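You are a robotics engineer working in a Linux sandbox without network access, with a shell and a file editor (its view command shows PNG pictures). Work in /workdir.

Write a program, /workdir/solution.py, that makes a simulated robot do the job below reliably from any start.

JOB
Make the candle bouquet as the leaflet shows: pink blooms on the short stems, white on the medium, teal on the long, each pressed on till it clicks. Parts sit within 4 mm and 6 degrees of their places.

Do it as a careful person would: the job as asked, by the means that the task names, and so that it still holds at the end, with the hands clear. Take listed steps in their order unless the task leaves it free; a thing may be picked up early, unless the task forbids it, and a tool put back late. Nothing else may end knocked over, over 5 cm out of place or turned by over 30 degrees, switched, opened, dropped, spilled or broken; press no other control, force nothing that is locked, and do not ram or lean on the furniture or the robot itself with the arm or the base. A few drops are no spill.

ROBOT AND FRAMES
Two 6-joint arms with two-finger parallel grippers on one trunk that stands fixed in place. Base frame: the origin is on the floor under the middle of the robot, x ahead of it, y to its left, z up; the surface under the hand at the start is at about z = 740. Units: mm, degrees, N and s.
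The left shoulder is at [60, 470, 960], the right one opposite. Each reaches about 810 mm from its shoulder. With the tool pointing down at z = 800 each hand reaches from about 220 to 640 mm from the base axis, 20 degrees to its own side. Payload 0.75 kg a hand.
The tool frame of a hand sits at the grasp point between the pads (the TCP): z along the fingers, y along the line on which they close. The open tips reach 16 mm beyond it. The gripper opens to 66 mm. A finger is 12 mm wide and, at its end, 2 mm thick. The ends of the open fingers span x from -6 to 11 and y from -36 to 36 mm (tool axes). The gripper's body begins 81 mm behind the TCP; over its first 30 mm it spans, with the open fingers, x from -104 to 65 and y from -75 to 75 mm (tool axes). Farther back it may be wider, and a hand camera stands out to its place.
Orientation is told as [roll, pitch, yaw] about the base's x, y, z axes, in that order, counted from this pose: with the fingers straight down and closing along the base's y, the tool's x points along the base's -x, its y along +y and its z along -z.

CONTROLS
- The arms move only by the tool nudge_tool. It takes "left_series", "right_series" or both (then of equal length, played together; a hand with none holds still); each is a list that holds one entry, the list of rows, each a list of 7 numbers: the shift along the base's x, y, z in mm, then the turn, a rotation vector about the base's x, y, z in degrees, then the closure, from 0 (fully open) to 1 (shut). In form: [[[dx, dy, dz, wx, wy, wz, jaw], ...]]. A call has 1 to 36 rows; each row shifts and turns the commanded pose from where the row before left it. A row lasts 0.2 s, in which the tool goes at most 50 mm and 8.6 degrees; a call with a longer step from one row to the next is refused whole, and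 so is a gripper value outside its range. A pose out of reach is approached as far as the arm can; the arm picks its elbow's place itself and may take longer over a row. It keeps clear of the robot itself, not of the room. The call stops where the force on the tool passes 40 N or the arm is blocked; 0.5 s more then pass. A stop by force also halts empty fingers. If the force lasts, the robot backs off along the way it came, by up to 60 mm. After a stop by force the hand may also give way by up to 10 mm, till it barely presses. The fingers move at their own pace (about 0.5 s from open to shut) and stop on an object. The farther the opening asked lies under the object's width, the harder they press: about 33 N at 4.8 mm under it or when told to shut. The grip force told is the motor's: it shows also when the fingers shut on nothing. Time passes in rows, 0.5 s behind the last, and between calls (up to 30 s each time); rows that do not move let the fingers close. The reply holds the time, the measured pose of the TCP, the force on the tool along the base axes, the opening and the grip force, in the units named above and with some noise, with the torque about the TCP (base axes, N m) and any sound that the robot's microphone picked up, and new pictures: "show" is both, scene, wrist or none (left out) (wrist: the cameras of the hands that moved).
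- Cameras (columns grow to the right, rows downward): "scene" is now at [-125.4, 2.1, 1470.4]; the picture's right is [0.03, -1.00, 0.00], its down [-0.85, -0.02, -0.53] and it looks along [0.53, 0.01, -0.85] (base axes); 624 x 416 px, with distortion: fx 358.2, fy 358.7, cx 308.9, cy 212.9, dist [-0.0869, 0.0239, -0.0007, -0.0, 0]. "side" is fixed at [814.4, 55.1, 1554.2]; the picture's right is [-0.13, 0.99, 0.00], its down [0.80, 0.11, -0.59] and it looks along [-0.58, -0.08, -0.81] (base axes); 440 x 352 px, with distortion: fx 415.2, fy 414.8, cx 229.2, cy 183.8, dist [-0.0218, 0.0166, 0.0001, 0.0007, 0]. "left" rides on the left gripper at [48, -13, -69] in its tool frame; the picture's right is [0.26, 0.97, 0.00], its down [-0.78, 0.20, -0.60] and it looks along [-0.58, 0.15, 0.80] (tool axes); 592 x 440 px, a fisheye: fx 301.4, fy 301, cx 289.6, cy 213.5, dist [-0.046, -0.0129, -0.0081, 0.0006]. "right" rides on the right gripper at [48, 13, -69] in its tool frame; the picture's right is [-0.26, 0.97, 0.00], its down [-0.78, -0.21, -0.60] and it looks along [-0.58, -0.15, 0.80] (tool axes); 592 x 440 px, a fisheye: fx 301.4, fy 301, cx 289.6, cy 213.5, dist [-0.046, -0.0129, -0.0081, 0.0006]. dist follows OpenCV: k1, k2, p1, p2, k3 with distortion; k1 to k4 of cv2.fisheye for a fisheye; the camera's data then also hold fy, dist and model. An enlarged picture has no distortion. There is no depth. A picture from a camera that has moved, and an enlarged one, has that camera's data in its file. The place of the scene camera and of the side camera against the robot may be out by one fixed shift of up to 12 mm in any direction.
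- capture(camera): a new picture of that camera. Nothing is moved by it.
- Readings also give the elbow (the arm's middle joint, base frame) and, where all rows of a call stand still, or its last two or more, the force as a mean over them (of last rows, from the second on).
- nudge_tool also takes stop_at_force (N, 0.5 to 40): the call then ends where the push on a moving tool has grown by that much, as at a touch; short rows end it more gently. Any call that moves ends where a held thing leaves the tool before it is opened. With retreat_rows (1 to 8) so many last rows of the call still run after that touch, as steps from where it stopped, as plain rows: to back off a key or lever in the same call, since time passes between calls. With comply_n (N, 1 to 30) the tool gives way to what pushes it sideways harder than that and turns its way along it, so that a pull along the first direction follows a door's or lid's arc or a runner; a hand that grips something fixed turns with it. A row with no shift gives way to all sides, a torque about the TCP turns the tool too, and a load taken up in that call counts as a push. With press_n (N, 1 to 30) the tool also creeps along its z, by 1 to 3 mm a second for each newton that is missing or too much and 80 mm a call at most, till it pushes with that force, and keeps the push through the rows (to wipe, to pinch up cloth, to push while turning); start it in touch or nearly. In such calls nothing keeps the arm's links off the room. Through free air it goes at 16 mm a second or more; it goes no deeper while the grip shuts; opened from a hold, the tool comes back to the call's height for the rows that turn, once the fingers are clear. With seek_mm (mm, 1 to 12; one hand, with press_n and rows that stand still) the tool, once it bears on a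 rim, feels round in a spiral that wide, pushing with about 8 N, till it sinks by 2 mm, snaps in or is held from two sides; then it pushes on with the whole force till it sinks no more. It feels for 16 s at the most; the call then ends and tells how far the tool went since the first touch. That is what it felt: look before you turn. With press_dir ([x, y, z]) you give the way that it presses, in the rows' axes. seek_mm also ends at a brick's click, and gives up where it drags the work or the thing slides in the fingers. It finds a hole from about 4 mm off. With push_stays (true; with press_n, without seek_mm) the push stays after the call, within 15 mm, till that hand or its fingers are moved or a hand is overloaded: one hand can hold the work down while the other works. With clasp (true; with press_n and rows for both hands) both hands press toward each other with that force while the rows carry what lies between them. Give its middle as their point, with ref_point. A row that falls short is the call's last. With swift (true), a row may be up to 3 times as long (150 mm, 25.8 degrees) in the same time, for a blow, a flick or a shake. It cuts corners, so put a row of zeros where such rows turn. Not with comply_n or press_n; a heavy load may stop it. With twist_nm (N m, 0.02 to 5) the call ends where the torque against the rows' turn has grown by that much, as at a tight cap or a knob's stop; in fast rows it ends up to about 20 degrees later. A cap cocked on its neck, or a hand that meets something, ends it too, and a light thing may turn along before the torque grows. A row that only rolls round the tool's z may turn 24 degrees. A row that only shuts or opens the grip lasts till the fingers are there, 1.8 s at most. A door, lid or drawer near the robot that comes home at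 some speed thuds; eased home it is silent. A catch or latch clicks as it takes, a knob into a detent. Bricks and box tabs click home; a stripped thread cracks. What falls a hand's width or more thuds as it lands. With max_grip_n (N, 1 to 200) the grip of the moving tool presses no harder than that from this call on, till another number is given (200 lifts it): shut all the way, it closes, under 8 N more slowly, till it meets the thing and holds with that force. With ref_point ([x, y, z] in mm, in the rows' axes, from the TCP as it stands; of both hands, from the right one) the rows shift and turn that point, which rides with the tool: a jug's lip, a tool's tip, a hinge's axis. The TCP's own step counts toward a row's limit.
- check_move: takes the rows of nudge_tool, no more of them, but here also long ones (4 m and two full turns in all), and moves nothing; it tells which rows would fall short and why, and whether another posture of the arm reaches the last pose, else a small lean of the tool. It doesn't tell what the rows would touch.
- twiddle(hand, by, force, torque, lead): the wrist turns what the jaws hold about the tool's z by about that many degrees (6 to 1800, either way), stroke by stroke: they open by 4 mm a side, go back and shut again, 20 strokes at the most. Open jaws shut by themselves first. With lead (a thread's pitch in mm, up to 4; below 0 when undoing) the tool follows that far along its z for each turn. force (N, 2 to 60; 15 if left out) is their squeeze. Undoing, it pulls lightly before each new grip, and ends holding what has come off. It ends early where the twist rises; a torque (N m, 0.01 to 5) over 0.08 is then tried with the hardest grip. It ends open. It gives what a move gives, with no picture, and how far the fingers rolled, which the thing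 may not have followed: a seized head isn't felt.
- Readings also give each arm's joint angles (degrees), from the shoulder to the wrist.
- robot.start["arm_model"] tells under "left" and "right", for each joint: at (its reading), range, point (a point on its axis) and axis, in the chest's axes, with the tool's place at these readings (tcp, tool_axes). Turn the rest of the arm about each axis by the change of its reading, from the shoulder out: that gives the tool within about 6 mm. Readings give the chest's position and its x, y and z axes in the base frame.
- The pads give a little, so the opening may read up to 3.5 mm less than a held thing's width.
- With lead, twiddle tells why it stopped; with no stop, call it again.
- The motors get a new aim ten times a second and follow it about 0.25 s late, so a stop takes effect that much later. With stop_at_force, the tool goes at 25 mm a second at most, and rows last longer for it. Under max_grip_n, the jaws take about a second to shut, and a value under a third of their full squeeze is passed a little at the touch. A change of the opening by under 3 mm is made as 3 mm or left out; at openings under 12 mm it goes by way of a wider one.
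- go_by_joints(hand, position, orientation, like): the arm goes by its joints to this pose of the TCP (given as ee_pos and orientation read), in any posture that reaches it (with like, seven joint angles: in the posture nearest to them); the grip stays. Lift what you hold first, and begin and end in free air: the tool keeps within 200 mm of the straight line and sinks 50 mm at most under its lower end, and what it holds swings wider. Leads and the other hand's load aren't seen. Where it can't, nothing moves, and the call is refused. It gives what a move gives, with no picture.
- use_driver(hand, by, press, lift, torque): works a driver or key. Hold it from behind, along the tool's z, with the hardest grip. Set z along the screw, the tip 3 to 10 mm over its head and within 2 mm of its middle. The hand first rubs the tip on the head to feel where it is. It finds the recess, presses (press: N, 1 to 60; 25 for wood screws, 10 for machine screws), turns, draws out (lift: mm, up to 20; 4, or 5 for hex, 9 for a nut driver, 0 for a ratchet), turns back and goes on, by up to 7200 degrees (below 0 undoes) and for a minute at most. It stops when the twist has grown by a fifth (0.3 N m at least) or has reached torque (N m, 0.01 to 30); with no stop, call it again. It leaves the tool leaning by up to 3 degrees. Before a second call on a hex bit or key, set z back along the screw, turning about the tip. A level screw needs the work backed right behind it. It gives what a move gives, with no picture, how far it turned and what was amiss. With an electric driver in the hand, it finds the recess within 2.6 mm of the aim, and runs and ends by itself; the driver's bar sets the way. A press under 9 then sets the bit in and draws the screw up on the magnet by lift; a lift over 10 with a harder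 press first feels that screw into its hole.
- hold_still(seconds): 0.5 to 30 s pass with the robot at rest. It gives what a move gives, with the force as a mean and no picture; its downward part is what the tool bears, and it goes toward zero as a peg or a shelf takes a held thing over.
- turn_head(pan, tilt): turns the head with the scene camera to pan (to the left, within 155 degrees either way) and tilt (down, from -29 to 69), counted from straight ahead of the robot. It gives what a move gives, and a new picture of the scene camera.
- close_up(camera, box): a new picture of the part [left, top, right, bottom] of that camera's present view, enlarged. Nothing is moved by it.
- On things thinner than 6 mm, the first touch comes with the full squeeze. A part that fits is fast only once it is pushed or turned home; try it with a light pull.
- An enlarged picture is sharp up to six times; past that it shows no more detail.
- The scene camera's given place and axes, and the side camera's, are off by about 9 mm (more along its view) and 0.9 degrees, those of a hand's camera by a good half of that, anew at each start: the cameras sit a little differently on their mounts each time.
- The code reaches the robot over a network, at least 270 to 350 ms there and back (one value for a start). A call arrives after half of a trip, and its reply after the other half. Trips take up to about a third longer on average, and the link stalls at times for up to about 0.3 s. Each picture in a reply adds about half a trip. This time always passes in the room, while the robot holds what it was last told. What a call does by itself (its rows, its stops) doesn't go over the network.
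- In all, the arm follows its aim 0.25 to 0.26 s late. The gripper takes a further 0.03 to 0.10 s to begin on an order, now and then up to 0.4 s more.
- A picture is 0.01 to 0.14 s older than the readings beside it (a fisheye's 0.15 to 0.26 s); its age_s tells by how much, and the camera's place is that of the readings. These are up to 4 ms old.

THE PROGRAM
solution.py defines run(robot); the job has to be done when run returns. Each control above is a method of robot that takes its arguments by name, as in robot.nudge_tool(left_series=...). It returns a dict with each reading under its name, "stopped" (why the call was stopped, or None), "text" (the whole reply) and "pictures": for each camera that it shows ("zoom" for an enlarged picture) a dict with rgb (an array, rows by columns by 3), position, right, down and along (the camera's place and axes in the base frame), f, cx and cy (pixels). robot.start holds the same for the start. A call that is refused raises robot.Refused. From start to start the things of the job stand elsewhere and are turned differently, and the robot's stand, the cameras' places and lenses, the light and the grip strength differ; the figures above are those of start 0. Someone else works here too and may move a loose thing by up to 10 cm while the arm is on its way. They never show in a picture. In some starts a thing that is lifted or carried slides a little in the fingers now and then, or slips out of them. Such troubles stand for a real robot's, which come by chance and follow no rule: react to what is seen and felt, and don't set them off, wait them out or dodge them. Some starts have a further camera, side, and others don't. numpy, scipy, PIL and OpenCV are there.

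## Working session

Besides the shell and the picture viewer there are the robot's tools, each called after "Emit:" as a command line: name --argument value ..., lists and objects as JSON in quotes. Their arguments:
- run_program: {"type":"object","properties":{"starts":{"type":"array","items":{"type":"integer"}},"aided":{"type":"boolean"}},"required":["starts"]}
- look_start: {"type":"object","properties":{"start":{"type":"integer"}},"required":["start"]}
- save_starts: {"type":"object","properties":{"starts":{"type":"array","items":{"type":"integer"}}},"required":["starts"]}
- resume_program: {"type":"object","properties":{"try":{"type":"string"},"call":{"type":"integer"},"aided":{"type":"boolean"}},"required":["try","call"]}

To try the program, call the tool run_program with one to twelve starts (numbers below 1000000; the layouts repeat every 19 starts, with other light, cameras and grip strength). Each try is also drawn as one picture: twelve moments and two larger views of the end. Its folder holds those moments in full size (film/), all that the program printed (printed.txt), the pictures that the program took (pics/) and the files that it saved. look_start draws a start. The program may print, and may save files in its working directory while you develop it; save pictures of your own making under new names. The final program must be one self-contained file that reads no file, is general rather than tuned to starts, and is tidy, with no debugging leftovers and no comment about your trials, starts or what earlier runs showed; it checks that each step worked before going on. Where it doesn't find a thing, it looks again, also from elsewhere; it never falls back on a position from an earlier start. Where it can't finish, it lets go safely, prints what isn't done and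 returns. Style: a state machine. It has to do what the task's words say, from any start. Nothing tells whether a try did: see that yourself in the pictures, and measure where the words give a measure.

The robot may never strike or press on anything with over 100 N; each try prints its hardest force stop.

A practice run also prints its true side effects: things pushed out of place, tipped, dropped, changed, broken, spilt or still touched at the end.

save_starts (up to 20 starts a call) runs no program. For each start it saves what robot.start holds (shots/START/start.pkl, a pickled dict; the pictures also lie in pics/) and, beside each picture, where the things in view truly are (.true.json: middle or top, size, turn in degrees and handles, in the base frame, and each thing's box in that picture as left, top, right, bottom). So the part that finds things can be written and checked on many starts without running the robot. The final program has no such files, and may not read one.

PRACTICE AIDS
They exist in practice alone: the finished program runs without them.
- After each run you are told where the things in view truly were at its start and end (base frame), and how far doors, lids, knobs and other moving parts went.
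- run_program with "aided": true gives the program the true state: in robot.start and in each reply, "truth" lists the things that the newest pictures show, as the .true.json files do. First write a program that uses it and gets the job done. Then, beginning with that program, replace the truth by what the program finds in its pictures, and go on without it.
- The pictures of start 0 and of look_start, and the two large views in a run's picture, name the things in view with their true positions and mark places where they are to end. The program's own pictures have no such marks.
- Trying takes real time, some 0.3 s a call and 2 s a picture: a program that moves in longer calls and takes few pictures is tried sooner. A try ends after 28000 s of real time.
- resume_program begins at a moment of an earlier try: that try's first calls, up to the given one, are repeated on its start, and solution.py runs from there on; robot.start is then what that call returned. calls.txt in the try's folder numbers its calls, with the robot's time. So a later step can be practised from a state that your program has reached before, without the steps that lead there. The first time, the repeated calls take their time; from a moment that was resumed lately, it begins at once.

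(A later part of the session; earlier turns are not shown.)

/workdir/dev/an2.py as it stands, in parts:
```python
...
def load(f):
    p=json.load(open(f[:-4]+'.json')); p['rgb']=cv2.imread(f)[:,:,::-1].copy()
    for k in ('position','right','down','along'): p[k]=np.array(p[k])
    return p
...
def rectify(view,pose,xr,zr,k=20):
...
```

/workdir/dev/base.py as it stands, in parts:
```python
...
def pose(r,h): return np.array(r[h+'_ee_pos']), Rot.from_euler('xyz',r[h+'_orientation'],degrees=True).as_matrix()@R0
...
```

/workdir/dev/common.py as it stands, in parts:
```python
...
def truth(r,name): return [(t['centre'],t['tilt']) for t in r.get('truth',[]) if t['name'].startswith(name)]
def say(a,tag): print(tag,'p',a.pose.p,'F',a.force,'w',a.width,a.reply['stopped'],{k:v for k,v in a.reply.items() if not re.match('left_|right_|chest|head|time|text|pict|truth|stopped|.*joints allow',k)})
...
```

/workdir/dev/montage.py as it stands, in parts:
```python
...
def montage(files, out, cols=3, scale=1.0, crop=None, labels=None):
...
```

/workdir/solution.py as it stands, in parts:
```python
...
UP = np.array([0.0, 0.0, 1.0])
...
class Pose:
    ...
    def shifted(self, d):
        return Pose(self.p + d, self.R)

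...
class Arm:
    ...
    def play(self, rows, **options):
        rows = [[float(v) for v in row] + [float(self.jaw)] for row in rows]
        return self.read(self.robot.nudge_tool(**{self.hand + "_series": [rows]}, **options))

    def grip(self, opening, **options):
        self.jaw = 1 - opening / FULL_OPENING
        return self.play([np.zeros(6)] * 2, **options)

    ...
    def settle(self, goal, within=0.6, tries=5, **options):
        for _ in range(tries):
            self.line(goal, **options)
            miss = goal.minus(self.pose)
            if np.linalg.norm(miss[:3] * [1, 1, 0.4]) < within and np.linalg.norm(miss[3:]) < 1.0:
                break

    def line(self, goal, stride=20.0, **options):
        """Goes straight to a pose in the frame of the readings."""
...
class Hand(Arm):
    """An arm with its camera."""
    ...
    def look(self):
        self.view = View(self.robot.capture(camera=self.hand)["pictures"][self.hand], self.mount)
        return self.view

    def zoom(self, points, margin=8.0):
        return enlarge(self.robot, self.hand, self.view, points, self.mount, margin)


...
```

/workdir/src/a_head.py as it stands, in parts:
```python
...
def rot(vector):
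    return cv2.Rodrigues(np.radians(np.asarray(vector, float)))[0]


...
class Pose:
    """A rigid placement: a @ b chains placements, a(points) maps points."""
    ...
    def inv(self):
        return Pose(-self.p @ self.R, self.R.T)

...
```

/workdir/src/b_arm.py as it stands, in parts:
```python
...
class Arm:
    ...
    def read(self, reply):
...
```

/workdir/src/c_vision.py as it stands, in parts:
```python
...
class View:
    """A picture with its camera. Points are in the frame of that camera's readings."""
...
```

```bash
cd /workdir && cat dev/dbg.py dev/common.py dev/e4.py dev/e5.py dev/an2.py dev/montage.py; cat runs/007_start18/printed.txt; cat runs/007_start18/calls.txt | cut -c1-220 | tail -40
```

```text
import pickle
np.set_printoptions(precision=2, suppress=True, linewidth=200)
def zoom_box(robot,h,u,half):
    W,H=(592,440) if h in HANDS else (624,416)
    x=np.clip(u[0],half,W-half); y=np.clip(u[1],half,H-half)
    return robot.close_up(camera=h,box=[int(x-half),int(y-half),int(x+half),int(y+half)])['pictures']['zoom']
import re
def truth(r,name): return [(t['centre'],t['tilt']) for t in r.get('truth',[]) if t['name'].startswith(name)]
def say(a,tag): print(tag,'p',a.pose.p,'F',a.force,'w',a.width,a.reply['stopped'],{k:v for k,v in a.reply.items() if not re.match('left_|right_|chest|head|time|text|pict|truth|stopped|.*joints allow',k)})
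def block(a,B,wide=True):
    v=a.look(); of=planter_outlines([0,2,3,4]); g=B
    if wide: g,m=best_shift(v,of,B,shifts_across(v,B.p,30,2,(-10,0,10)))
    f=Fit([v],of,g,[15,15,15,4,4,4] if wide else [3,3,3,1,1,1],[6,4,3,2,1.5,1,1]); print('block',f.pose.minus(B),f.count,f.share,f.sigma); return f.pose
def truth(r,name): return [(t['centre'],t['tilt']) for t in r.get('truth',[]) if t['name'].startswith(name)]
def say(a,tag): print(tag,'p',a.pose.p,'F',a.force,'w',a.width,a.reply['stopped'],{k:v for k,v in a.reply.items() if not re.match('left_|right_|chest|head|time|text|pict|truth|stopped|.*joints allow',k)})
import re
def run(robot):
    L,R=Hand(robot,'left'),Hand(robot,'right')
    S=np.array([310,160,745.]); A=attitude(-90,35); B=Pose([449,43,800],rot([0,0,159]))
    R.swing(inverse('right',Pose([330,-200,980],attitude(45,0))))
    L.swing(inverse('left',Pose(S+[0,50,170],A)))
    for a in (L,R): a.mount=fit_mount(a.look(),a.pose); print(a.mount.minus(Pose()))
    L.line(Pose(S+[0,25,85],A)); v=L.look(); of=stem_outlines(94,low=38)
    g,m=best_shift(v,of,Pose(S),shifts_across(v,S+70*UP,20,1.5,(-12,0,12)))
    z=L.zoom(g([[0,0,40],[0,0,94]]),20)
    f=Fit([v,z],of,g,[10,10,10,3,3,.01],[4,3,2,1,.6,.6]); print(f.pose.p,f.pose.R[:,2],f.share,f.sigma)
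    S=f.pose; A=S.R@A
    L.grip(30); L.settle(Pose(S([0,0,60]),A)); say(L,'at stem')
    L.grip(0,show='wrist'); say(L,'grip'); 
    L.line(L.pose.shifted(S.R[:,2]*60)); say(L,'lift')
    L.line(L.pose.shifted(UP*70),show='wrist'); say(L,'lift'); print(truth(L.reply,'short'))
    v=L.look(); held=Pose([0,0,0],L.pose.R@A.T@S.R); held=held.shifted(L.pose.p-held.R[:,2]*60)
    z=L.zoom(held([[0,0,0],[0,0,60]]),15); of=stem_outlines(94)
    f=Fit([v,z],of,held,[3,3,3,3,3,.01],[3,2,1,.6,.6]); print('held',f.pose.minus(held),f.share,f.sigma)
    held=L.pose.inv()@f.pose
    L.zoom(f.pose([[0,0,0]]))
    # show the hand to the other camera
    L.swing(inverse('left',Pose([400,60,1000],attitude(-45,0))))
    R.read(L.reply); R.swing(inverse('right',Pose([300,-60,1060],attitude(45,50)))); R.look(); R.zoom(L.pose([[0,0,30],[0,0,-200]]),20); print(L.pose.p,L.pose.R,R.mount.p,rotvec(R.mount.R))
    pickle.dump(dict(L=(L.pose.p,L.pose.R),mount=(R.mount.p,R.mount.R)),open('log.pkl','wb'))
    R.swing(inverse('right',Pose([330,-200,980],attitude(45,0))))
    H=B(HOLES[1]); az=azimuth_of(H-SHOULDER['left']); A=attitude(az,35)
    L.swing(inverse('left',Pose(H+UP*150-heading(az)*40,A))); L.line(Pose(H+UP*95-heading(az)*40,A)); v=L.look(); of=planter_outlines()
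    g,m=best_shift(v,of,B,shifts_across(v,B.p,30,2,(-10,0,10)))
    f=Fit([v],of,g,[15,15,15,4,4,4],[6,4,3,2,1.5,1,1]); print('block',f.pose.minus(B),f.count,f.share,f.sigma); B=f.pose
    def goal(h):
        Rt=turn_onto((A@held.R)[:,2],B.R[:,2])@A
        return Pose(B(HOLES[1]+UP*h)-Rt@held.p,Rt)
    L.settle(goal(8)); v=L.look()
    f=Fit([v],of,B,[3,3,3,1,1,1],[3,2,1.5,1,1]); print('block',f.pose.minus(B),f.count,f.share,f.sigma); B=f.pose
    L.settle(goal(4)); say(L,'hover'); print(L.pose.minus(goal(4))); L.look(); L.zoom(B(HOLES[1:2]),20)
    for h in (0,-4,-8,-14,-20,-25,-30,-35):
        L.line(goal(h),stride=5,show='wrist' if h in(-8,-35) else 'none'); say(L,f'h{h}'); print(L.pose.minus(goal(h)),truth(L.reply,'short'))
        if L.pose.minus(goal(h))[2]>6: break
    L.grip(30,show='both'); say(L,'open'); print(truth(L.reply,'short'))
    L.line(L.pose.shifted(-50*L.pose.R[:,2]),show='both'); print(truth(L.reply,'short'),truth(L.reply,'planter'))
def run(robot):
    L,R=Hand(robot,'left'),Hand(robot,'right')
    L.mount=Pose([-1.91,0.91,-9.52],rot([0.22,-0.12,-0.32])); R.mount=Pose([1.66,-3.9,-8.6],rot([-0.03,-0.26,0.26]))
    B=Pose([449,43,800],rot([0,0,159])); H=B(HOLES[1])
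    L.grip(66); L.line(L.pose.shifted(UP*90))
    L.swing(inverse('left',Pose([290,120,930],attitude(-40,55))))
    P=np.array([439,-317,740.]); A=attitude(50,35)
    R.swing(inverse('right',Pose(P+UP*120,A))); print(R.q); R.line(Pose(P+UP*55,A)); v=R.look()
    of=lambda eye:[silhouette([(23,6.2),(24.3,6.2),(26,1)],eye,'yellow',spacing=1)]
    g,m=best_shift(v,of,Pose(P),shifts_across(v,P,20,1,(-12,0,12))); z=R.zoom(g([[0,0,25]]))
    f=Fit([v,z],of,g,[10,10,10,2,2,.01],[2,1,.6,.6]); print(f.pose.p,f.pose.R[:,2],f.share,f.sigma); P=f.pose
    R.zoom(P(ring(25,13,8)[0]))
    R.line(Pose(P([0,0,35]),A)); R.settle(Pose(P([0,0,15]),A)); say(R,'at'); R.look(); R.zoom(P(ring(25,13,8)[0]))
    R.grip(0,show='wrist'); say(R,'grip'); held=R.pose.inv()@P; print(held.p)
    R.line(R.pose.shifted(UP*120),show='wrist'); say(R,'lift'); print(truth(R.reply,'pink'))
    az=azimuth_of(H-SHOULDER['right']); A=attitude(az,35)
    R.swing(inverse('right',Pose(H+UP*170,A))); L.read(R.reply)
    L.look(); L.zoom(R.pose(ring(30,0,8)[0])); R.look(); R.zoom((R.pose@held)(ring(25,10,8)[0]))
    R.line(Pose(H+UP*125,A)); L.look(); L.zoom(R.pose(ring(30,0,8)[0]))
    R.line(Pose(H+UP*95,A)); Br=block(R,B); Bl=block(L,B); print(truth(R.reply,'pink'))
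    R.zoom([Br(HOLES[1]+UP*40),R.pose.p],40); L.zoom([Bl(HOLES[1]+UP*40),R.pose.p],30)
    pickle.dump({k:(x.p,x.R) for k,x in dict(Br=Br,Bl=Bl,held=held,P=P,R=R.pose,Lm=L.mount,Rm=R.mount).items()},open('log.pkl','wb'))
import sys, json, glob, pickle, os
sys.path.insert(0,'/workdir/dev')
for _f in sorted(glob.glob('/workdir/src/*.py')): exec(compile(open(_f).read(),_f,'exec'))
from montage import montage
np.set_printoptions(precision=2, suppress=True, linewidth=200)
def load(f):
    p=json.load(open(f[:-4]+'.json')); p['rgb']=cv2.imread(f)[:,:,::-1].copy()
    for k in ('position','right','down','along'): p[k]=np.array(p[k])
    return p
def draw(view,pose,outlines_from,scale=1,reach=1.0,im=None,gamma=0.7):
    if im is None:
        im=(255*(np.ascontiguousarray(view.picture['rgb'][:,:,::-1])/255.)**gamma).astype(np.uint8)
        im=cv2.resize(im,None,fx=scale,fy=scale,interpolation=cv2.INTER_CUBIC)
    for o in outlines_from(pose.inv()(view.cam.p)):
        if not len(o.points): continue
        e,n,s,f,sh=find_edges(view,pose,o,reach); u=view.project(pose(o.points))
        for a,b,ok in zip(u,e,f):
            if np.abs(a).max()>5000: continue
            good=ok and np.linalg.norm(a-b)<max(1.1,0.25*np.median(s))
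            cv2.circle(im,tuple(int(v) for v in np.round((a+.5)*scale-.5)),1,(255,0,255) if good else (0,0,255),-1)
    return im
def rectify(view,pose,xr,zr,k=20):
    # picture of the plane through the thing's axis that faces the camera
    eye=pose.inv()(view.cam.p); a=unit(np.cross(UP,eye))
    X,Z=np.meshgrid(np.arange(xr[0],xr[1],1/k),np.arange(zr[1],zr[0],-1/k))
    im=view.sample(view.rgb,view.project(pose(X[...,None]*a+Z[...,None]*UP)))
    im=np.ascontiguousarray((255*(im/255)**.6).astype(np.uint8)[:,:,::-1])
    for z in range(int(zr[0]),int(zr[1])):
        y=int((zr[1]-z)*k); cv2.line(im,(0,y),(12 if z%5==0 else 5,y),(0,255,255))
        if z%5==0: cv2.putText(im,str(z),(14,y+4),0,.4,(0,255,255))
    for x in range(int(xr[0]),int(xr[1])):
        u=int((x-xr[0])*k); cv2.line(im,(u,0),(u,12 if x%5==0 else 5),(0,255,255))
    return im
import sys, cv2, numpy as np
def montage(files, out, cols=3, scale=1.0, crop=None, labels=None):
    ims=[]
    for i,f in enumerate(files):
        im=cv2.imread(f) if isinstance(f,str) else f.copy()
        if crop: im=im[crop[1]:crop[3],crop[0]:crop[2]]
        im=cv2.resize(im,None,fx=scale,fy=scale,interpolation=cv2.INTER_CUBIC if scale>1 else cv2.INTER_AREA)
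        lab=labels[i] if labels else (f[-28:] if isinstance(f,str) else str(i))
        cv2.putText(im,lab,(3,13),0,0.45,(0,255,255),1)
        ims.append(im)
    h=max(i.shape[0] for i in ims); w=max(i.shape[1] for i in ims)
    rows=(len(ims)+cols-1)//cols
    M=np.zeros((rows*h,cols*w,3),np.uint8)
    for k,im in enumerate(ims):
        M[k//cols*h:k//cols*h+im.shape[0],k%cols*w:k%cols*w+im.shape[1]]=im
    cv2.imwrite(out,M)
if __name__=='__main__':
    out=sys.argv[1]; cols=int(sys.argv[2]); scale=float(sys.argv[3])
    montage(sys.argv[4:],out,cols,scale)
[ 12.19  10.09 127.74  58.2   24.66 -88.76]
[ 439.69 -300.17  737.5 ] [0.03 0.04 1.  ] 0.686046511627907 [0.98 0.98 0.62 0.75 0.74 0.01]
at p [ 441.7 -299.9  757.2] F [4.6 0.6 3.5] w 66.0 None {'stops so far': '1, the hardest at 44 N'}
grip p [ 442.6 -303.   757.7] F [ 4.17 -0.07  3.71] w 41.4 None {'stops so far': '1, the hardest at 44 N'}
[11.51  4.2  16.56]
lift p [ 440.2 -299.   877. ] F [-0.1  0.8 -4.8] w 41.2 None {'stops so far': '1, the hardest at 44 N'}
[([271.0, 49.0, 753.0], 0), ([439.0, -312.0, 876.0], 3)]
block [ 2.28  2.42 -3.   -3.1  -2.57  2.27] 88 0.7154471544715447 [0.27 0.13 0.25 0.15 0.55 0.3 ]
block [-1.28 -6.54  6.77  1.12 -1.62 -1.98] 103 0.6776315789473685 [0.44 0.43 0.45 0.28 0.34 0.47]
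[([271.0, 49.0, 753.0], 0), ([399.0, 12.0, 894.0], 3)]
36 45.9 s nudge_tool
37 47.3 s nudge_tool
38 48.9 s nudge_tool
39 50.3 s nudge_tool
40 51.7 s nudge_tool
41 53.1 s nudge_tool
42 54.6 s nudge_tool
43 56.1 s nudge_tool
44 58.1 s nudge_tool
45 59.8 s nudge_tool
46 61.8 s nudge_tool
47 64.3 s go_by_joints
48 66.4 s go_by_joints
49 68.2 s nudge_tool
50 68.5 s capture
51 69.2 s close_up
52 69.7 s close_up
53 71.3 s nudge_tool
54 72.7 s nudge_tool
55 74.1 s nudge_tool
56 75.5 s nudge_tool
57 76.9 s nudge_tool
58 78.3 s nudge_tool
59 78.6 s capture
60 79.1 s close_up
61 80.7 s nudge_tool
62 83.1 s nudge_tool
63 85.3 s go_by_joints
64 85.6 s capture
65 86.1 s close_up
66 86.6 s capture
67 87.0 s close_up
68 88.6 s nudge_tool
69 88.9 s capture
70 89.4 s close_up
71 91.0 s nudge_tool
72 91.3 s capture
73 91.9 s capture
74 92.5 s close_up
75 93.0 s close_up
```

```bash
cd /workdir && python3 dev/montage.py /tmp/m.png 3 0.75 runs/007_start18/pics/{061_right,063_zoom,072_right,073_zoom,074_right,076_right}.png; python3 -c "
import cv2,glob
for f in sorted(glob.glob('runs/007_start18/pics/*.png')): print(f,cv2.imread(f).shape)"; cat shots/18/pics/*scene.true.json | head -c 2500
```

```text
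runs/007_start18/pics/054_left.png (440, 592, 3)
runs/007_start18/pics/054_scene.png (416, 624, 3)
runs/007_start18/pics/061_right.png (440, 592, 3)
runs/007_start18/pics/062_zoom.png (592, 592, 3)
runs/007_start18/pics/063_zoom.png (592, 592, 3)
runs/007_start18/pics/072_right.png (440, 592, 3)
runs/007_start18/pics/073_zoom.png (592, 592, 3)
runs/007_start18/pics/074_right.png (440, 592, 3)
runs/007_start18/pics/076_right.png (440, 592, 3)
runs/007_start18/pics/078_left.png (440, 592, 3)
runs/007_start18/pics/079_zoom.png (592, 592, 3)
runs/007_start18/pics/081_right.png (440, 592, 3)
runs/007_start18/pics/082_zoom.png (592, 592, 3)
runs/007_start18/pics/084_left.png (440, 592, 3)
runs/007_start18/pics/085_zoom.png (592, 592, 3)
runs/007_start18/pics/087_right.png (440, 592, 3)
runs/007_start18/pics/089_left.png (440, 592, 3)
runs/007_start18/pics/090_zoom.png (592, 592, 3)
runs/007_start18/pics/091_zoom.png (592, 592, 3)
{"time_s": 0.0, "things": [{"name": "planter block", "centre": [449.0, 43.0, 770.0], "size": [120.0, 120.0, 60.0], "yaw": 159.0, "tilt": 0, "foot_top_z": [740.0, 800.0], "box": [284, 168, 336, 220]}, {"name": "short stem", "centre": [310.0, 160.0, 792.0], "size": [14.0, 14.0, 94.0], "yaw": -90.0, "tilt": 0, "foot_top_z": [745.0, 839.0], "box": [261, 215, 267, 230]}, {"name": "short stem", "centre": [355.0, 160.0, 792.0], "size": [14.0, 14.0, 94.0], "yaw": -90.0, "tilt": 0, "foot_top_z": [745.0, 839.0], "box": [264, 201, 269, 216]}, {"name": "medium stem", "centre": [399.0, 160.0, 807.0], "size": [14.0, 14.0, 124.0], "yaw": -90.0, "tilt": 1, "foot_top_z": [745.0, 869.0], "box": [265, 183, 272, 205]}, {"name": "medium stem", "centre": [445.0, 161.0, 807.0], "size": [14.0, 14.0, 124.0], "yaw": -90.0, "tilt": 1, "foot_top_z": [745.0, 869.0], "box": [267,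 169, 273, 193]}, {"name": "long stem", "centre": [492.0, 159.0, 822.0], "size": [14.0, 14.0, 154.0], "yaw": -90.0, "tilt": 1, "foot_top_z": [745.0, 899.0], "box": [270, 150, 276, 182]}, {"name": "pink bloom candle", "centre": [271.0, 49.0, 753.0], "size": [46.0, 46.0, 26.0], "yaw": 70.0, "tilt": 0, "foot_top_z": [740.0, 766.0], "box": [296, 238, 312, 254]}, {"name": "pink bloom candle", "centre": [439.0, -317.0, 753.0], "size": [46.0, 46.0, 26.0], "yaw": 119.0, "tilt": 0, "foot_top_z": [740.0, 766.0], "box": [416, 201, 431, 214]}, {"name": "white bloom candle", "centre": [268.0, -51.0, 753.0], "size": [46.0, 46.0, 26.0], "yaw": -11.0, "tilt": 0, "foot_top_z": [740.0, 766.0], "box": [330, 242, 347, 258]}, {"name": "white bloom candle", "centre": [292.0, -250.0, 753.0], "size": [46.0, 46.0, 26.0], "yaw": 85.0, "tilt": 0, "foot_top_z": [740.0, 766.0], "box": [400, 240, 417, 255]}, {"name": "teal bloom candle", "centre": [321.0, -149.0, 753.0], "size": [46.0, 46.0, 26.0], "yaw": 96.0, "tilt": 0, "foot_top_z": [740.0, 766.0], "box": [365, 229, 381, 244]}, {"name": "bouquet leaflet", "centre": [655.0, 5.0, 873.0], "size": [420.0, 193.0, 265.0], "yaw": -89.0, "tilt": 0, "foot_top_z": [740.0, 1005.0], "box": [262, 76, 398, 178]}]}
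```

View /tmp/m.png

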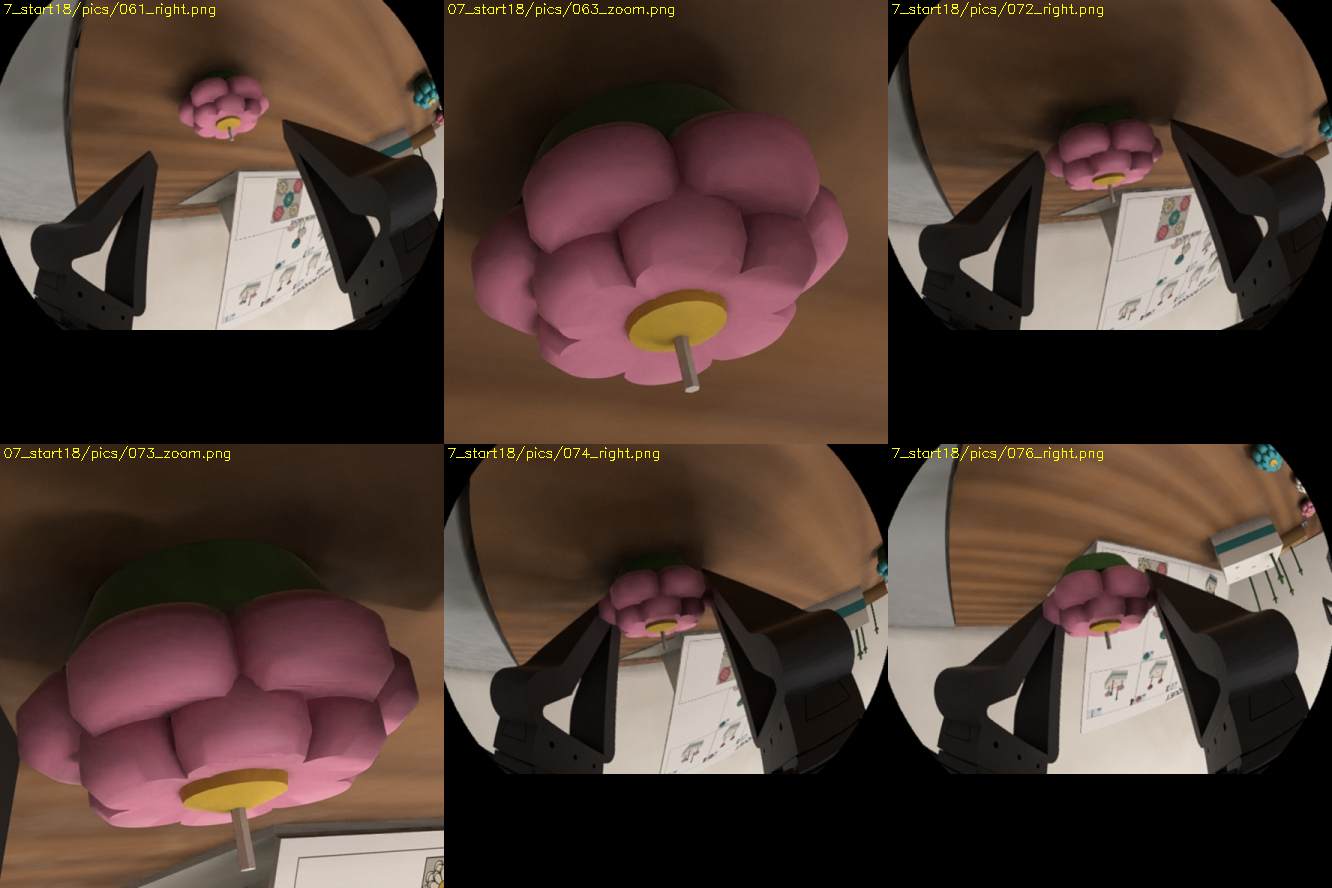

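```bash
cd /workdir && cat runs/006_start18/printed.txt | cut -c1-250; python3 dev/montage.py /tmp/m.png 3 0.75 runs/007_start18/pics/{079_zoom,085_zoom,091_zoom,089_left,087_right,090_zoom}.png
```

```text
[-1.91  0.91 -9.52  0.22 -0.12 -0.32]
[ 1.66 -3.9  -8.6  -0.03 -0.26  0.26]
[308.85 154.73 745.58] [-0.02  0.01  1.  ] 0.9047619047619048 [0.15 1.02 0.1  0.68 0.11 0.01]
at stem p [307.2 155.8 805.3] F [ 0.8 -0.2 -3.6] w 29.9 None {}
grip p [308.2 154.9 805.7] F [ 0.82  0.15 -0.98] w 5.5 None {}
lift p [305.2 156.1 864. ] F [-1.  -1.2 -4.4] w 5.5 None {}
lift p [305.8 155.8 934.4] F [ 0.5 -0.7 -5. ] w 5.5 None {}
[([307.0, 161.0, 921.0], 0), ([355.0, 160.0, 792.0], 0)]
held [0.26 0.51 0.51 2.63 0.4  0.  ] 0.803088803088803 [0.05 0.19 0.09 0.59 0.13 0.01]
[398.7  60.6 991.8] [[-0.7   0.71 -0.01]
 [ 0.71  0.7   0.01]
 [ 0.01  0.   -1.  ]] [ 1.66 -3.9  -8.6 ] [-0.03 -0.26  0.26]
block [ 1.2  -7.41  4.19  0.42 -1.17 -2.01] 137 0.7828571428571428 [0.15 0.11 0.24 0.23 0.24 0.18]
block [ 0.52  0.58  0.57  0.19 -0.06  0.04] 79 0.6422764227642277 [0.11 0.12 0.16 0.21 0.22 0.17]
hover p [400.7  17.5 866.5] F [-2.8  4.   1.1] w 5.5 None {}
[ 0.43 -0.29 -0.45 -0.16 -0.12 -0.15]
h0 p [399.6  18.5 862.2] F [ 0.3 -1.4  3. ] w 5.5 None {}
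[-0.76  0.67 -0.75 -0.01  0.18 -0.17] [([399.0, 24.0, 847.0], 1), ([355.0, 160.0, 792.0], 0)]
h-4 p [401.4  17.4 860.2] F [-3.1  4.2  2. ] w 5.5 None {}
[ 0.96 -0.47  1.25 -0.14  0.19  0.37] [([401.0, 23.0, 845.0], 1), ([355.0, 160.0, 792.0], 0)]
h-8 p [401.3  16.9 857.3] F [ 1.6 -1.4  3.4] w 5.5 None {}
[ 0.77 -1.01  2.35 -0.28 -0.3  -0.19] [([401.0, 23.0, 842.0], 2), ([355.0, 160.0, 792.0], 0)]
h-14 p [400.2  18.7 848. ] F [ 1.1 -1.8  2.8] w 5.5 None {}
[-0.46  0.73 -0.95  0.05 -0.07  0.01] [([401.0, 24.0, 833.0], 3), ([355.0, 160.0, 792.0], 0)]
h-20 p [400.1  18.9 841.9] F [-2.9  2.5  3.4] w 5.5 None {}
[-0.69  0.87 -1.05  0.29  0.11  0.01] [([401.0, 24.0, 827.0], 4), ([355.0, 160.0, 792.0], 0)]
h-25 p [400.4  18.1 840.6] F [-0.8  0.2  6.2] w 5.5 None {}
[-0.5   0.02  2.64 -0.11 -0.18  0.41] [([401.0, 23.0, 825.0], 3), ([355.0, 160.0, 792.0], 0)]
h-30 p [401.1  17.6 835. ] F [-3.1  2.3  6.3] w 5.5 None {}
[ 0.09 -0.53  2.04  0.   -0.   -0.35] [([401.0, 23.0, 820.0], 2), ([355.0, 160.0, 792.0], 0)]
h-35 p [401.4  17.5 829.9] F [ 1.6 -1.3  5.3] w 5.3 None {}
[ 0.28 -0.69  1.94 -0.58 -0.23  0.03] [([401.0, 23.0, 814.0], 2), ([355.0, 160.0, 792.0], 0)]
open p [400.5  19.7 824.4] F [ 0.12 -0.47  2.12] w 30.4 None {}
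[([402.0, 22.0, 807.0], 0), ([355.0, 160.0, 792.0], 0)]
[([402.0, 22.0, 807.0], 0), ([355.0, 160.0, 792.0], 0)] [([449.0, 43.0, 770.0], 0)]
```

View /tmp/m.png

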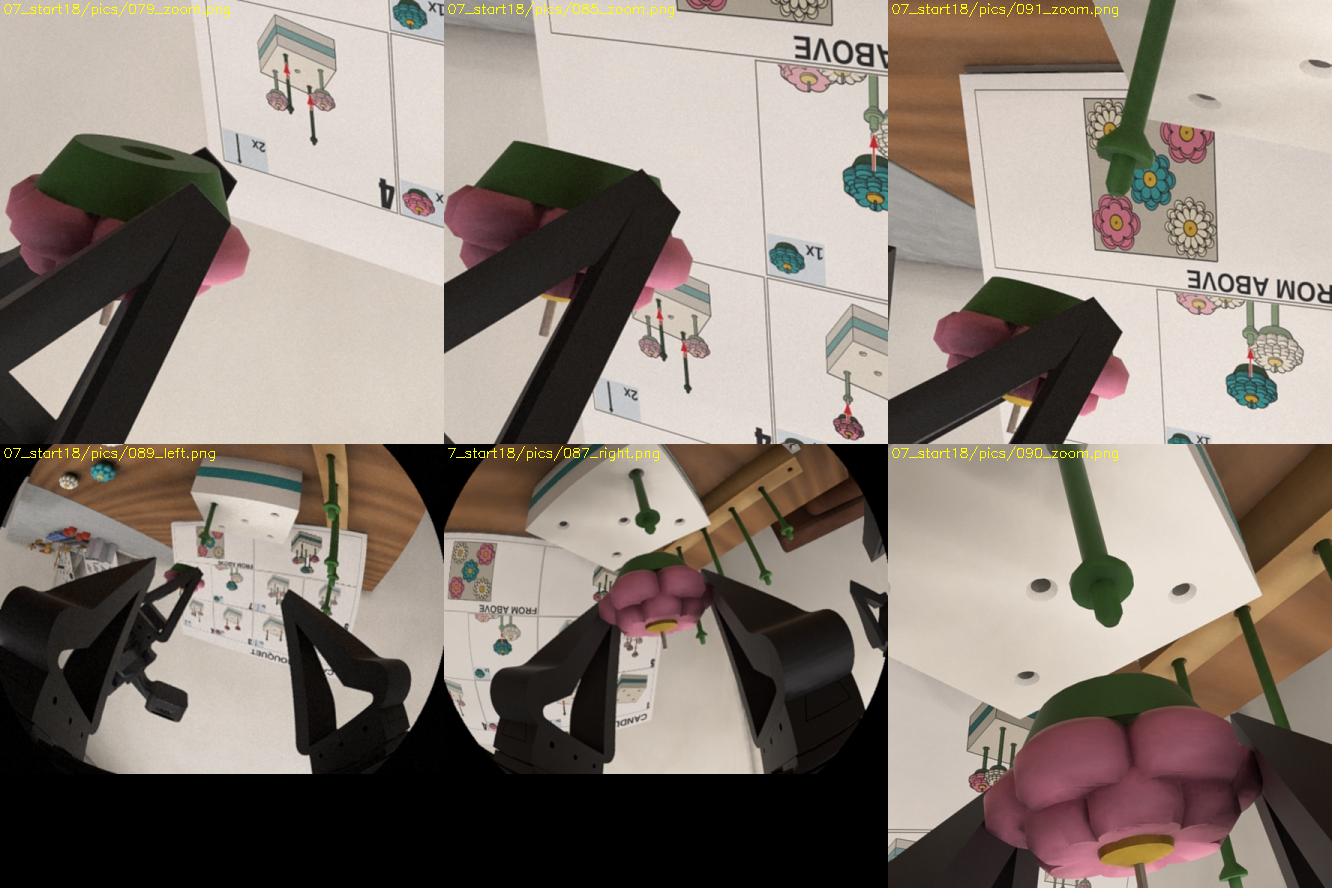

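```bash
cd /workdir && cat > /tmp/a.py <<'E'
exec(open('/workdir/dev/an2.py').read())
D='/workdir/runs/007_start18/'
lg={k:Pose(*v) for k,v in pickle.load(open(D+'log.pkl','rb')).items()}
Bt=Pose([449,43,800],rot([0,0,159]))
ims=[]
for f,B,m in (('091_zoom','Bl','Lm'),('090_zoom','Br','Rm')):
    v=View(load(D+'pics/'+f+'.png'),lg[m])
    T=lg[B]@Bt.inv()
    bl=T@Pose([399,12,881])
    print(bl.inv()(v.cam.p))
    ims.append(rectify(v,bl,(-28,28),(-6,38),k=12))
v=View(load(D+'pics/073_zoom.png'),lg['Rm']); print(lg['P'].inv()(v.cam.p))
ims.append(rectify(v,lg['P'],(-28,28),(-8,36),k=12))
v=View(load(D+'pics/063_zoom.png'),lg['Rm']); print(lg['P'].inv()(v.cam.p))
ims.append(rectify(v,lg['P'],(-28,28),(-8,36),k=12))
montage(ims,'/tmp/m.png',2,1.0)
E
python3 /tmp/a.py
```

```text
[-190.88  157.18   40.93]
[-61.22 -59.86  45.81]
[-68.33 -61.3   44.25]
[-76.2  -79.15  76.35]
```

View /tmp/m.png

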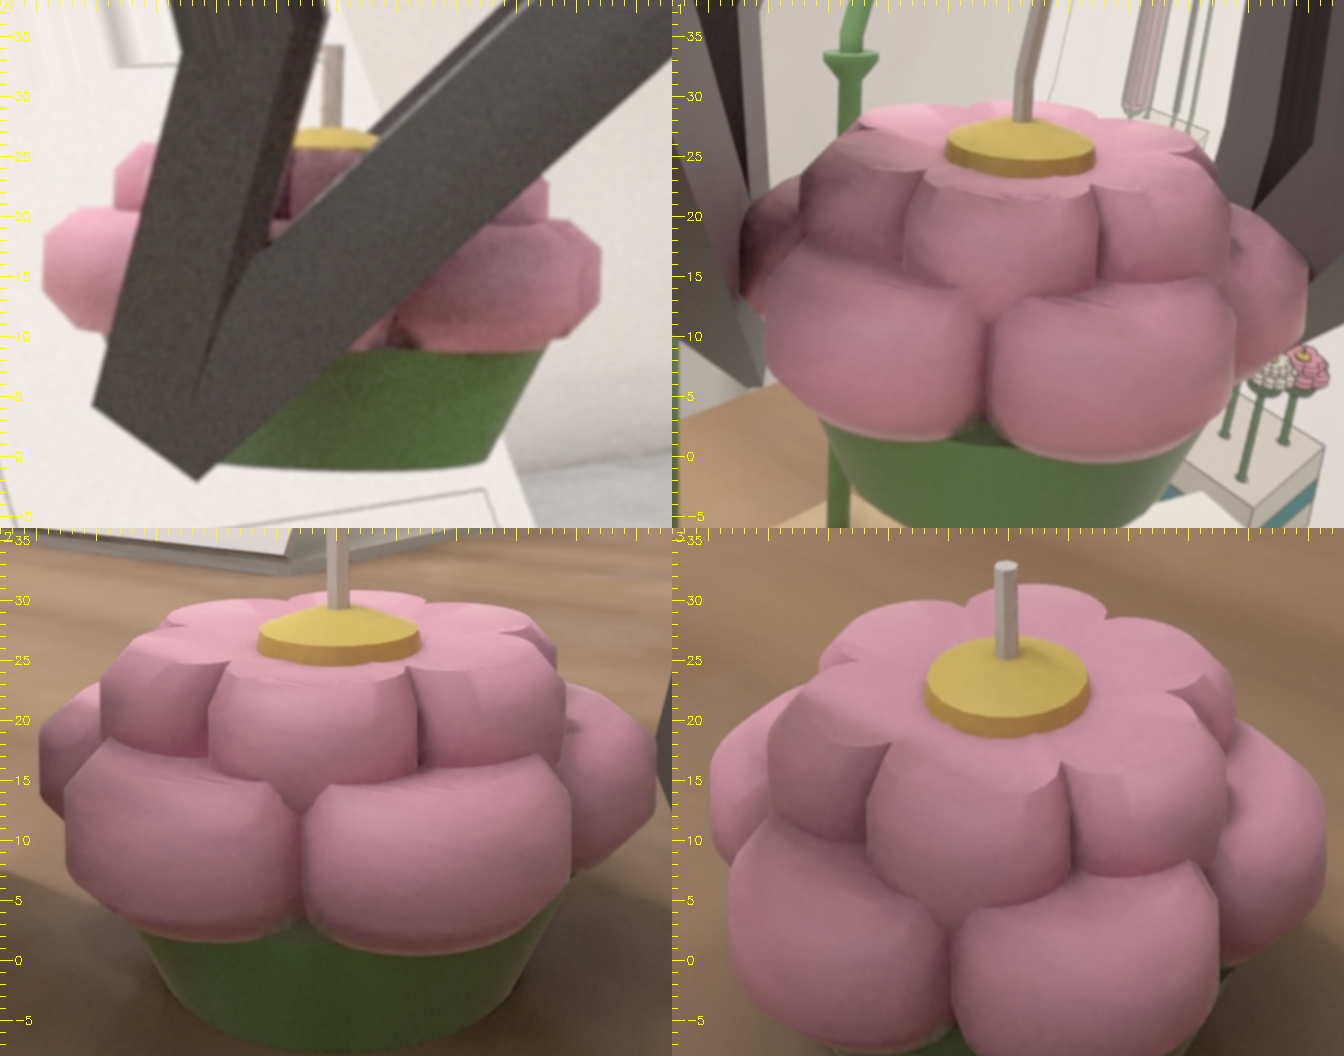

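```bash
cd /workdir
cat > dev/e6.py <<'E'
def run(robot):
    L,R=Hand(robot,'left'),Hand(robot,'right')
    return
E
cat > dev/e6.py <<'E'
class Start:
    def __init__(s,robot):
        s.r=robot; s.start=robot.hold_still(seconds=0.5)
    def __getattr__(s,k): return getattr(s.r,k)
def run(robot):
    print(list(robot.start)); robot=Start(robot)
    L,R=Hand(robot,'left'),Hand(robot,'right'); R.jaw=1
    L.mount=Pose([-1.91,0.91,-9.52],rot([0.22,-0.12,-0.32])); R.mount=Pose([1.66,-3.9,-8.6],rot([-0.03,-0.26,0.26]))
    H=np.array([402,22,854.])
    def side():
        L.look(); L.zoom([H+[0,-8,-10],H+[0,-8,40]],25)
    def pink():
        r=robot.capture(camera='right'); t=[x for x in truth(r,'pink') if x[0][2]>800]; print('   ',t,truth(r,'short'),truth(r,'planter')); return np.array(t[0][0])
    for dz in (25,18):
        R.settle(R.pose.shifted(H+[0,0,dz]-pink())); say(R,'hover')
    pink(); side()
    R.line(R.pose.shifted(-9*UP),stride=4); say(R,'down'); pink(); side()
    for n in (8,15,25,30):
        R.play([np.zeros(6)]*10,press_n=n,press_dir=[0,0,-1]); say(R,f'press{n}'); print(R.reply['text']); pink(); side()
        if 'click' in R.reply['text']: break
    R.grip(66); say(R,'open'); pink(); side()
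    R.line(R.pose.shifted(-50*R.pose.R[:,2])); pink(); side()
E
cat src/*.py dev/dbg.py dev/common.py dev/e6.py > solution.py
```

```text
(no output)
```

Emit:
resume_program --try "007_start18" --call 75 --aided true

```text
start 18: the program ran to its end; ended at 137 s after 44 calls; force stops 1, the hardest at 44 N; side effects: none; picture: runs/008_start18/film.png
truly, at the start (base frame, mm): planter block middle [449.0, 43.0, 770.0], turned 159.0 degrees; short stem middle [310.0, 160.0, 792.0], turned -90.0 degrees; short stem middle [355.0, 160.0, 792.0], turned -90.0 degrees; medium stem middle [399.0, 160.0, 807.0], turned -90.0 degrees; medium stem middle [445.0, 161.0, 807.0], turned -90.0 degrees; long stem middle [492.0, 159.0, 822.0], turned -90.0 degrees; pink bloom candle middle [271.0, 49.0, 753.0], turned 70.0 degrees; pink bloom candle middle [439.0, -317.0, 753.0], turned 119.0 degrees; white bloom candle middle [268.0, -51.0, 753.0], turned -11.0 degrees; white bloom candle middle [292.0, -250.0, 753.0], turned 85.0 degrees; teal bloom candle middle [321.0, -149.0, 753.0], turned 96.0 degrees; bouquet leaflet middle [655.0, 5.0, 873.0], turned -89.0 degrees
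truly, at the end (base frame, mm): planter block middle [451.0, 47.0, 770.0], turned 156.0 degrees; short stem middle [404.0, 29.0, 807.0], turned -57.0 degrees; short stem middle [355.0, 160.0, 792.0], turned -90.0 degrees; medium stem middle [399.0, 160.0, 807.0], turned -90.0 degrees; medium stem middle [445.0, 161.0, 807.0], turned -90.0 degrees; long stem middle [492.0, 159.0, 822.0], turned -90.0 degrees; pink bloom candle middle [271.0, 49.0, 753.0], turned 70.0 degrees; pink bloom candle middle [405.0, 30.0, 858.0], turned 129.0 degrees; white bloom candle middle [268.0, -51.0, 753.0], turned -11.0 degrees; white bloom candle middle [292.0, -250.0, 753.0], turned 85.0 degrees; teal bloom candle middle [321.0, -149.0, 753.0], turned 96.0 degrees; bouquet leaflet middle [655.0, 5.0, 873.0], turned -89.0 degrees
 the hardest at 44 N'}
time_s: 125.5
left_ee_pos: [289.6, 121.3, 920.7]
left_orientation: [0.5, -53.5, -40.6]
left_force: [0.4, 0.5, 0.3]
left_mean force: [0.42, 0.28, -0.46]
left_torque: [0.03, 0.04, -0.13]
left_grip_width: 66.0
left_gripper_force: 0.1
left_joint angles: [66.5, 0.7, 0.0, 136.4, 71.3, -22.2, -53.8]
left_elbow: [84.9, 412.1, 1258.9]
right_ee_pos: [410.6, 42.7, 855.5]
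right_orientation: [-0.4, -38.9, 55.8]
right_force: [-5.7, -9.0, 25.2]
right_mean force: [-5.34, -7.21, 22.45]
right_torque: [-0.51, 0.2, 0.01]
right_grip_width: 41.6
right_gripper_force: 32.6
right_joint angles: [55.7, 38.6, 0.0, 80.6, -0.9, 21.9, 0.7]
right_elbow: [192.2, -277.1, 1157.1]
right joints allow a turn about the tool's z of: [170.0, -170.0]
chest position: [-0.6, -0.2, 960.0]
chest axes: [[1.0, 0.0, 0.0005], [0.0, 1.0, 0.0002], [-0.0005, -0.0002, 1.0]]
head pan, tilt: [5.5, 55.6]
stops so far: 1, the hardest at 44 N
    [([409.0, 32.0, 857.0], 6)] [([405.0, 29.0, 806.0], 6), ([355.0, 160.0, 792.0], 0)] [([451.0, 46.0, 770.0], 0)]
press30 p [412.6  46.9 854.6] F [ -8.66 -11.74  30.26] w 41.4 None {'stops so far': '1, the hardest at 44 N'}
time_s: 129.7
left_ee_pos: [289.6, 121.3, 920.7]
left_orientation: [0.5, -53.5, -40.6]
left_force: [0.9, 0.6, -0.7]
left_mean force: [0.39, 0.23, -0.57]
left_torque: [0.0, 0.05, -0.06]
left_grip_width: 66.0
left_gripper_force: 0.1
left_joint angles: [66.5, 0.7, 0.0, 136.4, 71.3, -22.2, -53.8]
left_elbow: [84.9, 412.1, 1258.9]
right_ee_pos: [412.6, 46.9, 854.6]
right_orientation: [-0.4, -40.5, 55.9]
right_force: [-9.9, -13.6, 32.5]
right_mean force: [-8.66, -11.74, 30.26]
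right_torque: [-0.46, 0.23, 0.05]
right_grip_width: 41.4
right_gripper_force: 33.1
right_joint angles: [55.8, 39.1, 0.0, 80.6, -0.9, 19.9, 0.7]
right_elbow: [191.9, -275.1, 1154.9]
right joints allow a turn about the tool's z of: [170.0, -170.0]
chest position: [-0.7, -0.3, 960.0]
chest axes: [[1.0, 0.0, 0.0006], [0.0, 1.0, 0.0003], [-0.0006, -0.0003, 1.0]]
head pan, tilt: [5.5, 55.6]
stops so far: 1, the hardest at 44 N
    [([411.0, 36.0, 856.0], 8)] [([407.0, 32.0, 805.0], 7), ([355.0, 160.0, 792.0], 0)] [([452.0, 48.0, 770.0], 0)]
open p [406.2  37.3 815.2] F [-3.63 -3.84 15.42] w 65.8 None {'stops so far': '1, the hardest at 44 N'}
    [([404.0, 29.0, 858.0], 0)] [([404.0, 29.0, 807.0], 0), ([355.0, 160.0, 792.0], 0)] [([452.0, 48.0, 770.0], 0)]
    [([405.0, 30.0, 858.0], 1)] [([404.0, 29.0, 807.0], 1), ([355.0, 160.0, 792.0], 0)] [([451.0, 47.0, 770.0], 0)]
```

```bash
cd /workdir && grep -vE '^(left_|right_|chest|head|time_s|right joints|stops)' runs/008_start18/printed.txt | cut -c1-420; ls runs/008_start18/pics | grep zoom.png; python3 dev/montage.py /tmp/m.png 4 0.55 $(ls runs/008_start18/pics/*zoom.png | tail -8)
```

```text
['stopped', 'text', 'time_s', 'left_ee_pos', 'left_orientation', 'left_force', 'left_torque', 'left_grip_width', 'left_gripper_force', 'left_joint angles', 'left_elbow', 'right_ee_pos', 'right_orientation', 'right_force', 'right_torque', 'right_grip_width', 'right_gripper_force', 'right_joint angles', 'right_elbow', 'chest position', 'chest axes', 'head pan, tilt', 'stops so far', '4.55 times; it has an f, cx and cy 
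    [([399.0, 12.0, 894.0], 3)] [([402.0, 22.0, 807.0], 0), ([355.0, 160.0, 792.0], 0)] [([449.0, 43.0, 770.0], 0)]
hover p [404.8  32.1 878.4] F [ 4.5  7.7 -2.5] w 41.9 None {'stops so far': '1, the hardest at 44 N'}
    [([402.0, 22.0, 879.0], 3)] [([402.0, 22.0, 807.0], 0), ([355.0, 160.0, 792.0], 0)] [([449.0, 43.0, 770.0], 0)]
hover p [404.6  33.1 870.9] F [ 4.4  6.  -3.7] w 41.9 None {'stops so far': '1, the hardest at 44 N'}
    [([402.0, 23.0, 871.0], 3)] [([402.0, 22.0, 807.0], 0), ([355.0, 160.0, 792.0], 0)] [([449.0, 43.0, 770.0], 0)]
down p [405.7  32.4 861.5] F [0.6 1.2 1.9] w 41.9 None {'stops so far': '1, the hardest at 44 N'}
    [([403.0, 23.0, 862.0], 3)] [([402.0, 23.0, 807.0], 1), ([355.0, 160.0, 792.0], 0)] [([449.0, 43.0, 770.0], 0)]
press8 p [407.   34.5 859.4] F [-0.46 -0.96  7.95] w 41.9 None {'stops so far': '1, the hardest at 44 N'}
    [([405.0, 24.0, 859.0], 4)] [([403.0, 23.0, 806.0], 3), ([355.0, 160.0, 792.0], 0)] [([449.0, 43.0, 770.0], 0)]
press15 p [408.6  36.3 856.6] F [-2.26 -3.71 14.43] w 41.6 None {'heard': 'snap', 'stops so far': '1, the hardest at 44 N'}
heard: snap
    [([407.0, 26.0, 857.0], 4)] [([404.0, 24.0, 806.0], 4), ([355.0, 160.0, 792.0], 0)] [([449.0, 43.0, 770.0], 0)]
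press25 p [410.6  42.7 855.5] F [-5.34 -7.21 22.45] w 41.6 None {'stops so far': '1, the hardest at 44 N'}
    [([409.0, 32.0, 857.0], 6)] [([405.0, 29.0, 806.0], 6), ([355.0, 160.0, 792.0], 0)] [([451.0, 46.0, 770.0], 0)]
press30 p [412.6  46.9 854.6] F [ -8.66 -11.74  30.26] w 41.4 None {'stops so far': '1, the hardest at 44 N'}
    [([411.0, 36.0, 856.0], 8)] [([407.0, 32.0, 805.0], 7), ([355.0, 160.0, 792.0], 0)] [([452.0, 48.0, 770.0], 0)]
open p [406.2  37.3 815.2] F [-3.63 -3.84 15.42] w 65.8 None {'stops so far': '1, the hardest at 44 N'}
    [([404.0, 29.0, 858.0], 0)] [([404.0, 29.0, 807.0], 0), ([355.0, 160.0, 792.0], 0)] [([452.0, 48.0, 770.0], 0)]
    [([405.0, 30.0, 858.0], 1)] [([404.0, 29.0, 807.0], 1), ([355.0, 160.0, 792.0], 0)] [([451.0, 47.0, 770.0], 0)]
093_zoom.png
112_zoom.png
116_zoom.png
121_zoom.png
125_zoom.png
130_zoom.png
134_zoom.png
139_zoom.png
143_zoom.png
```

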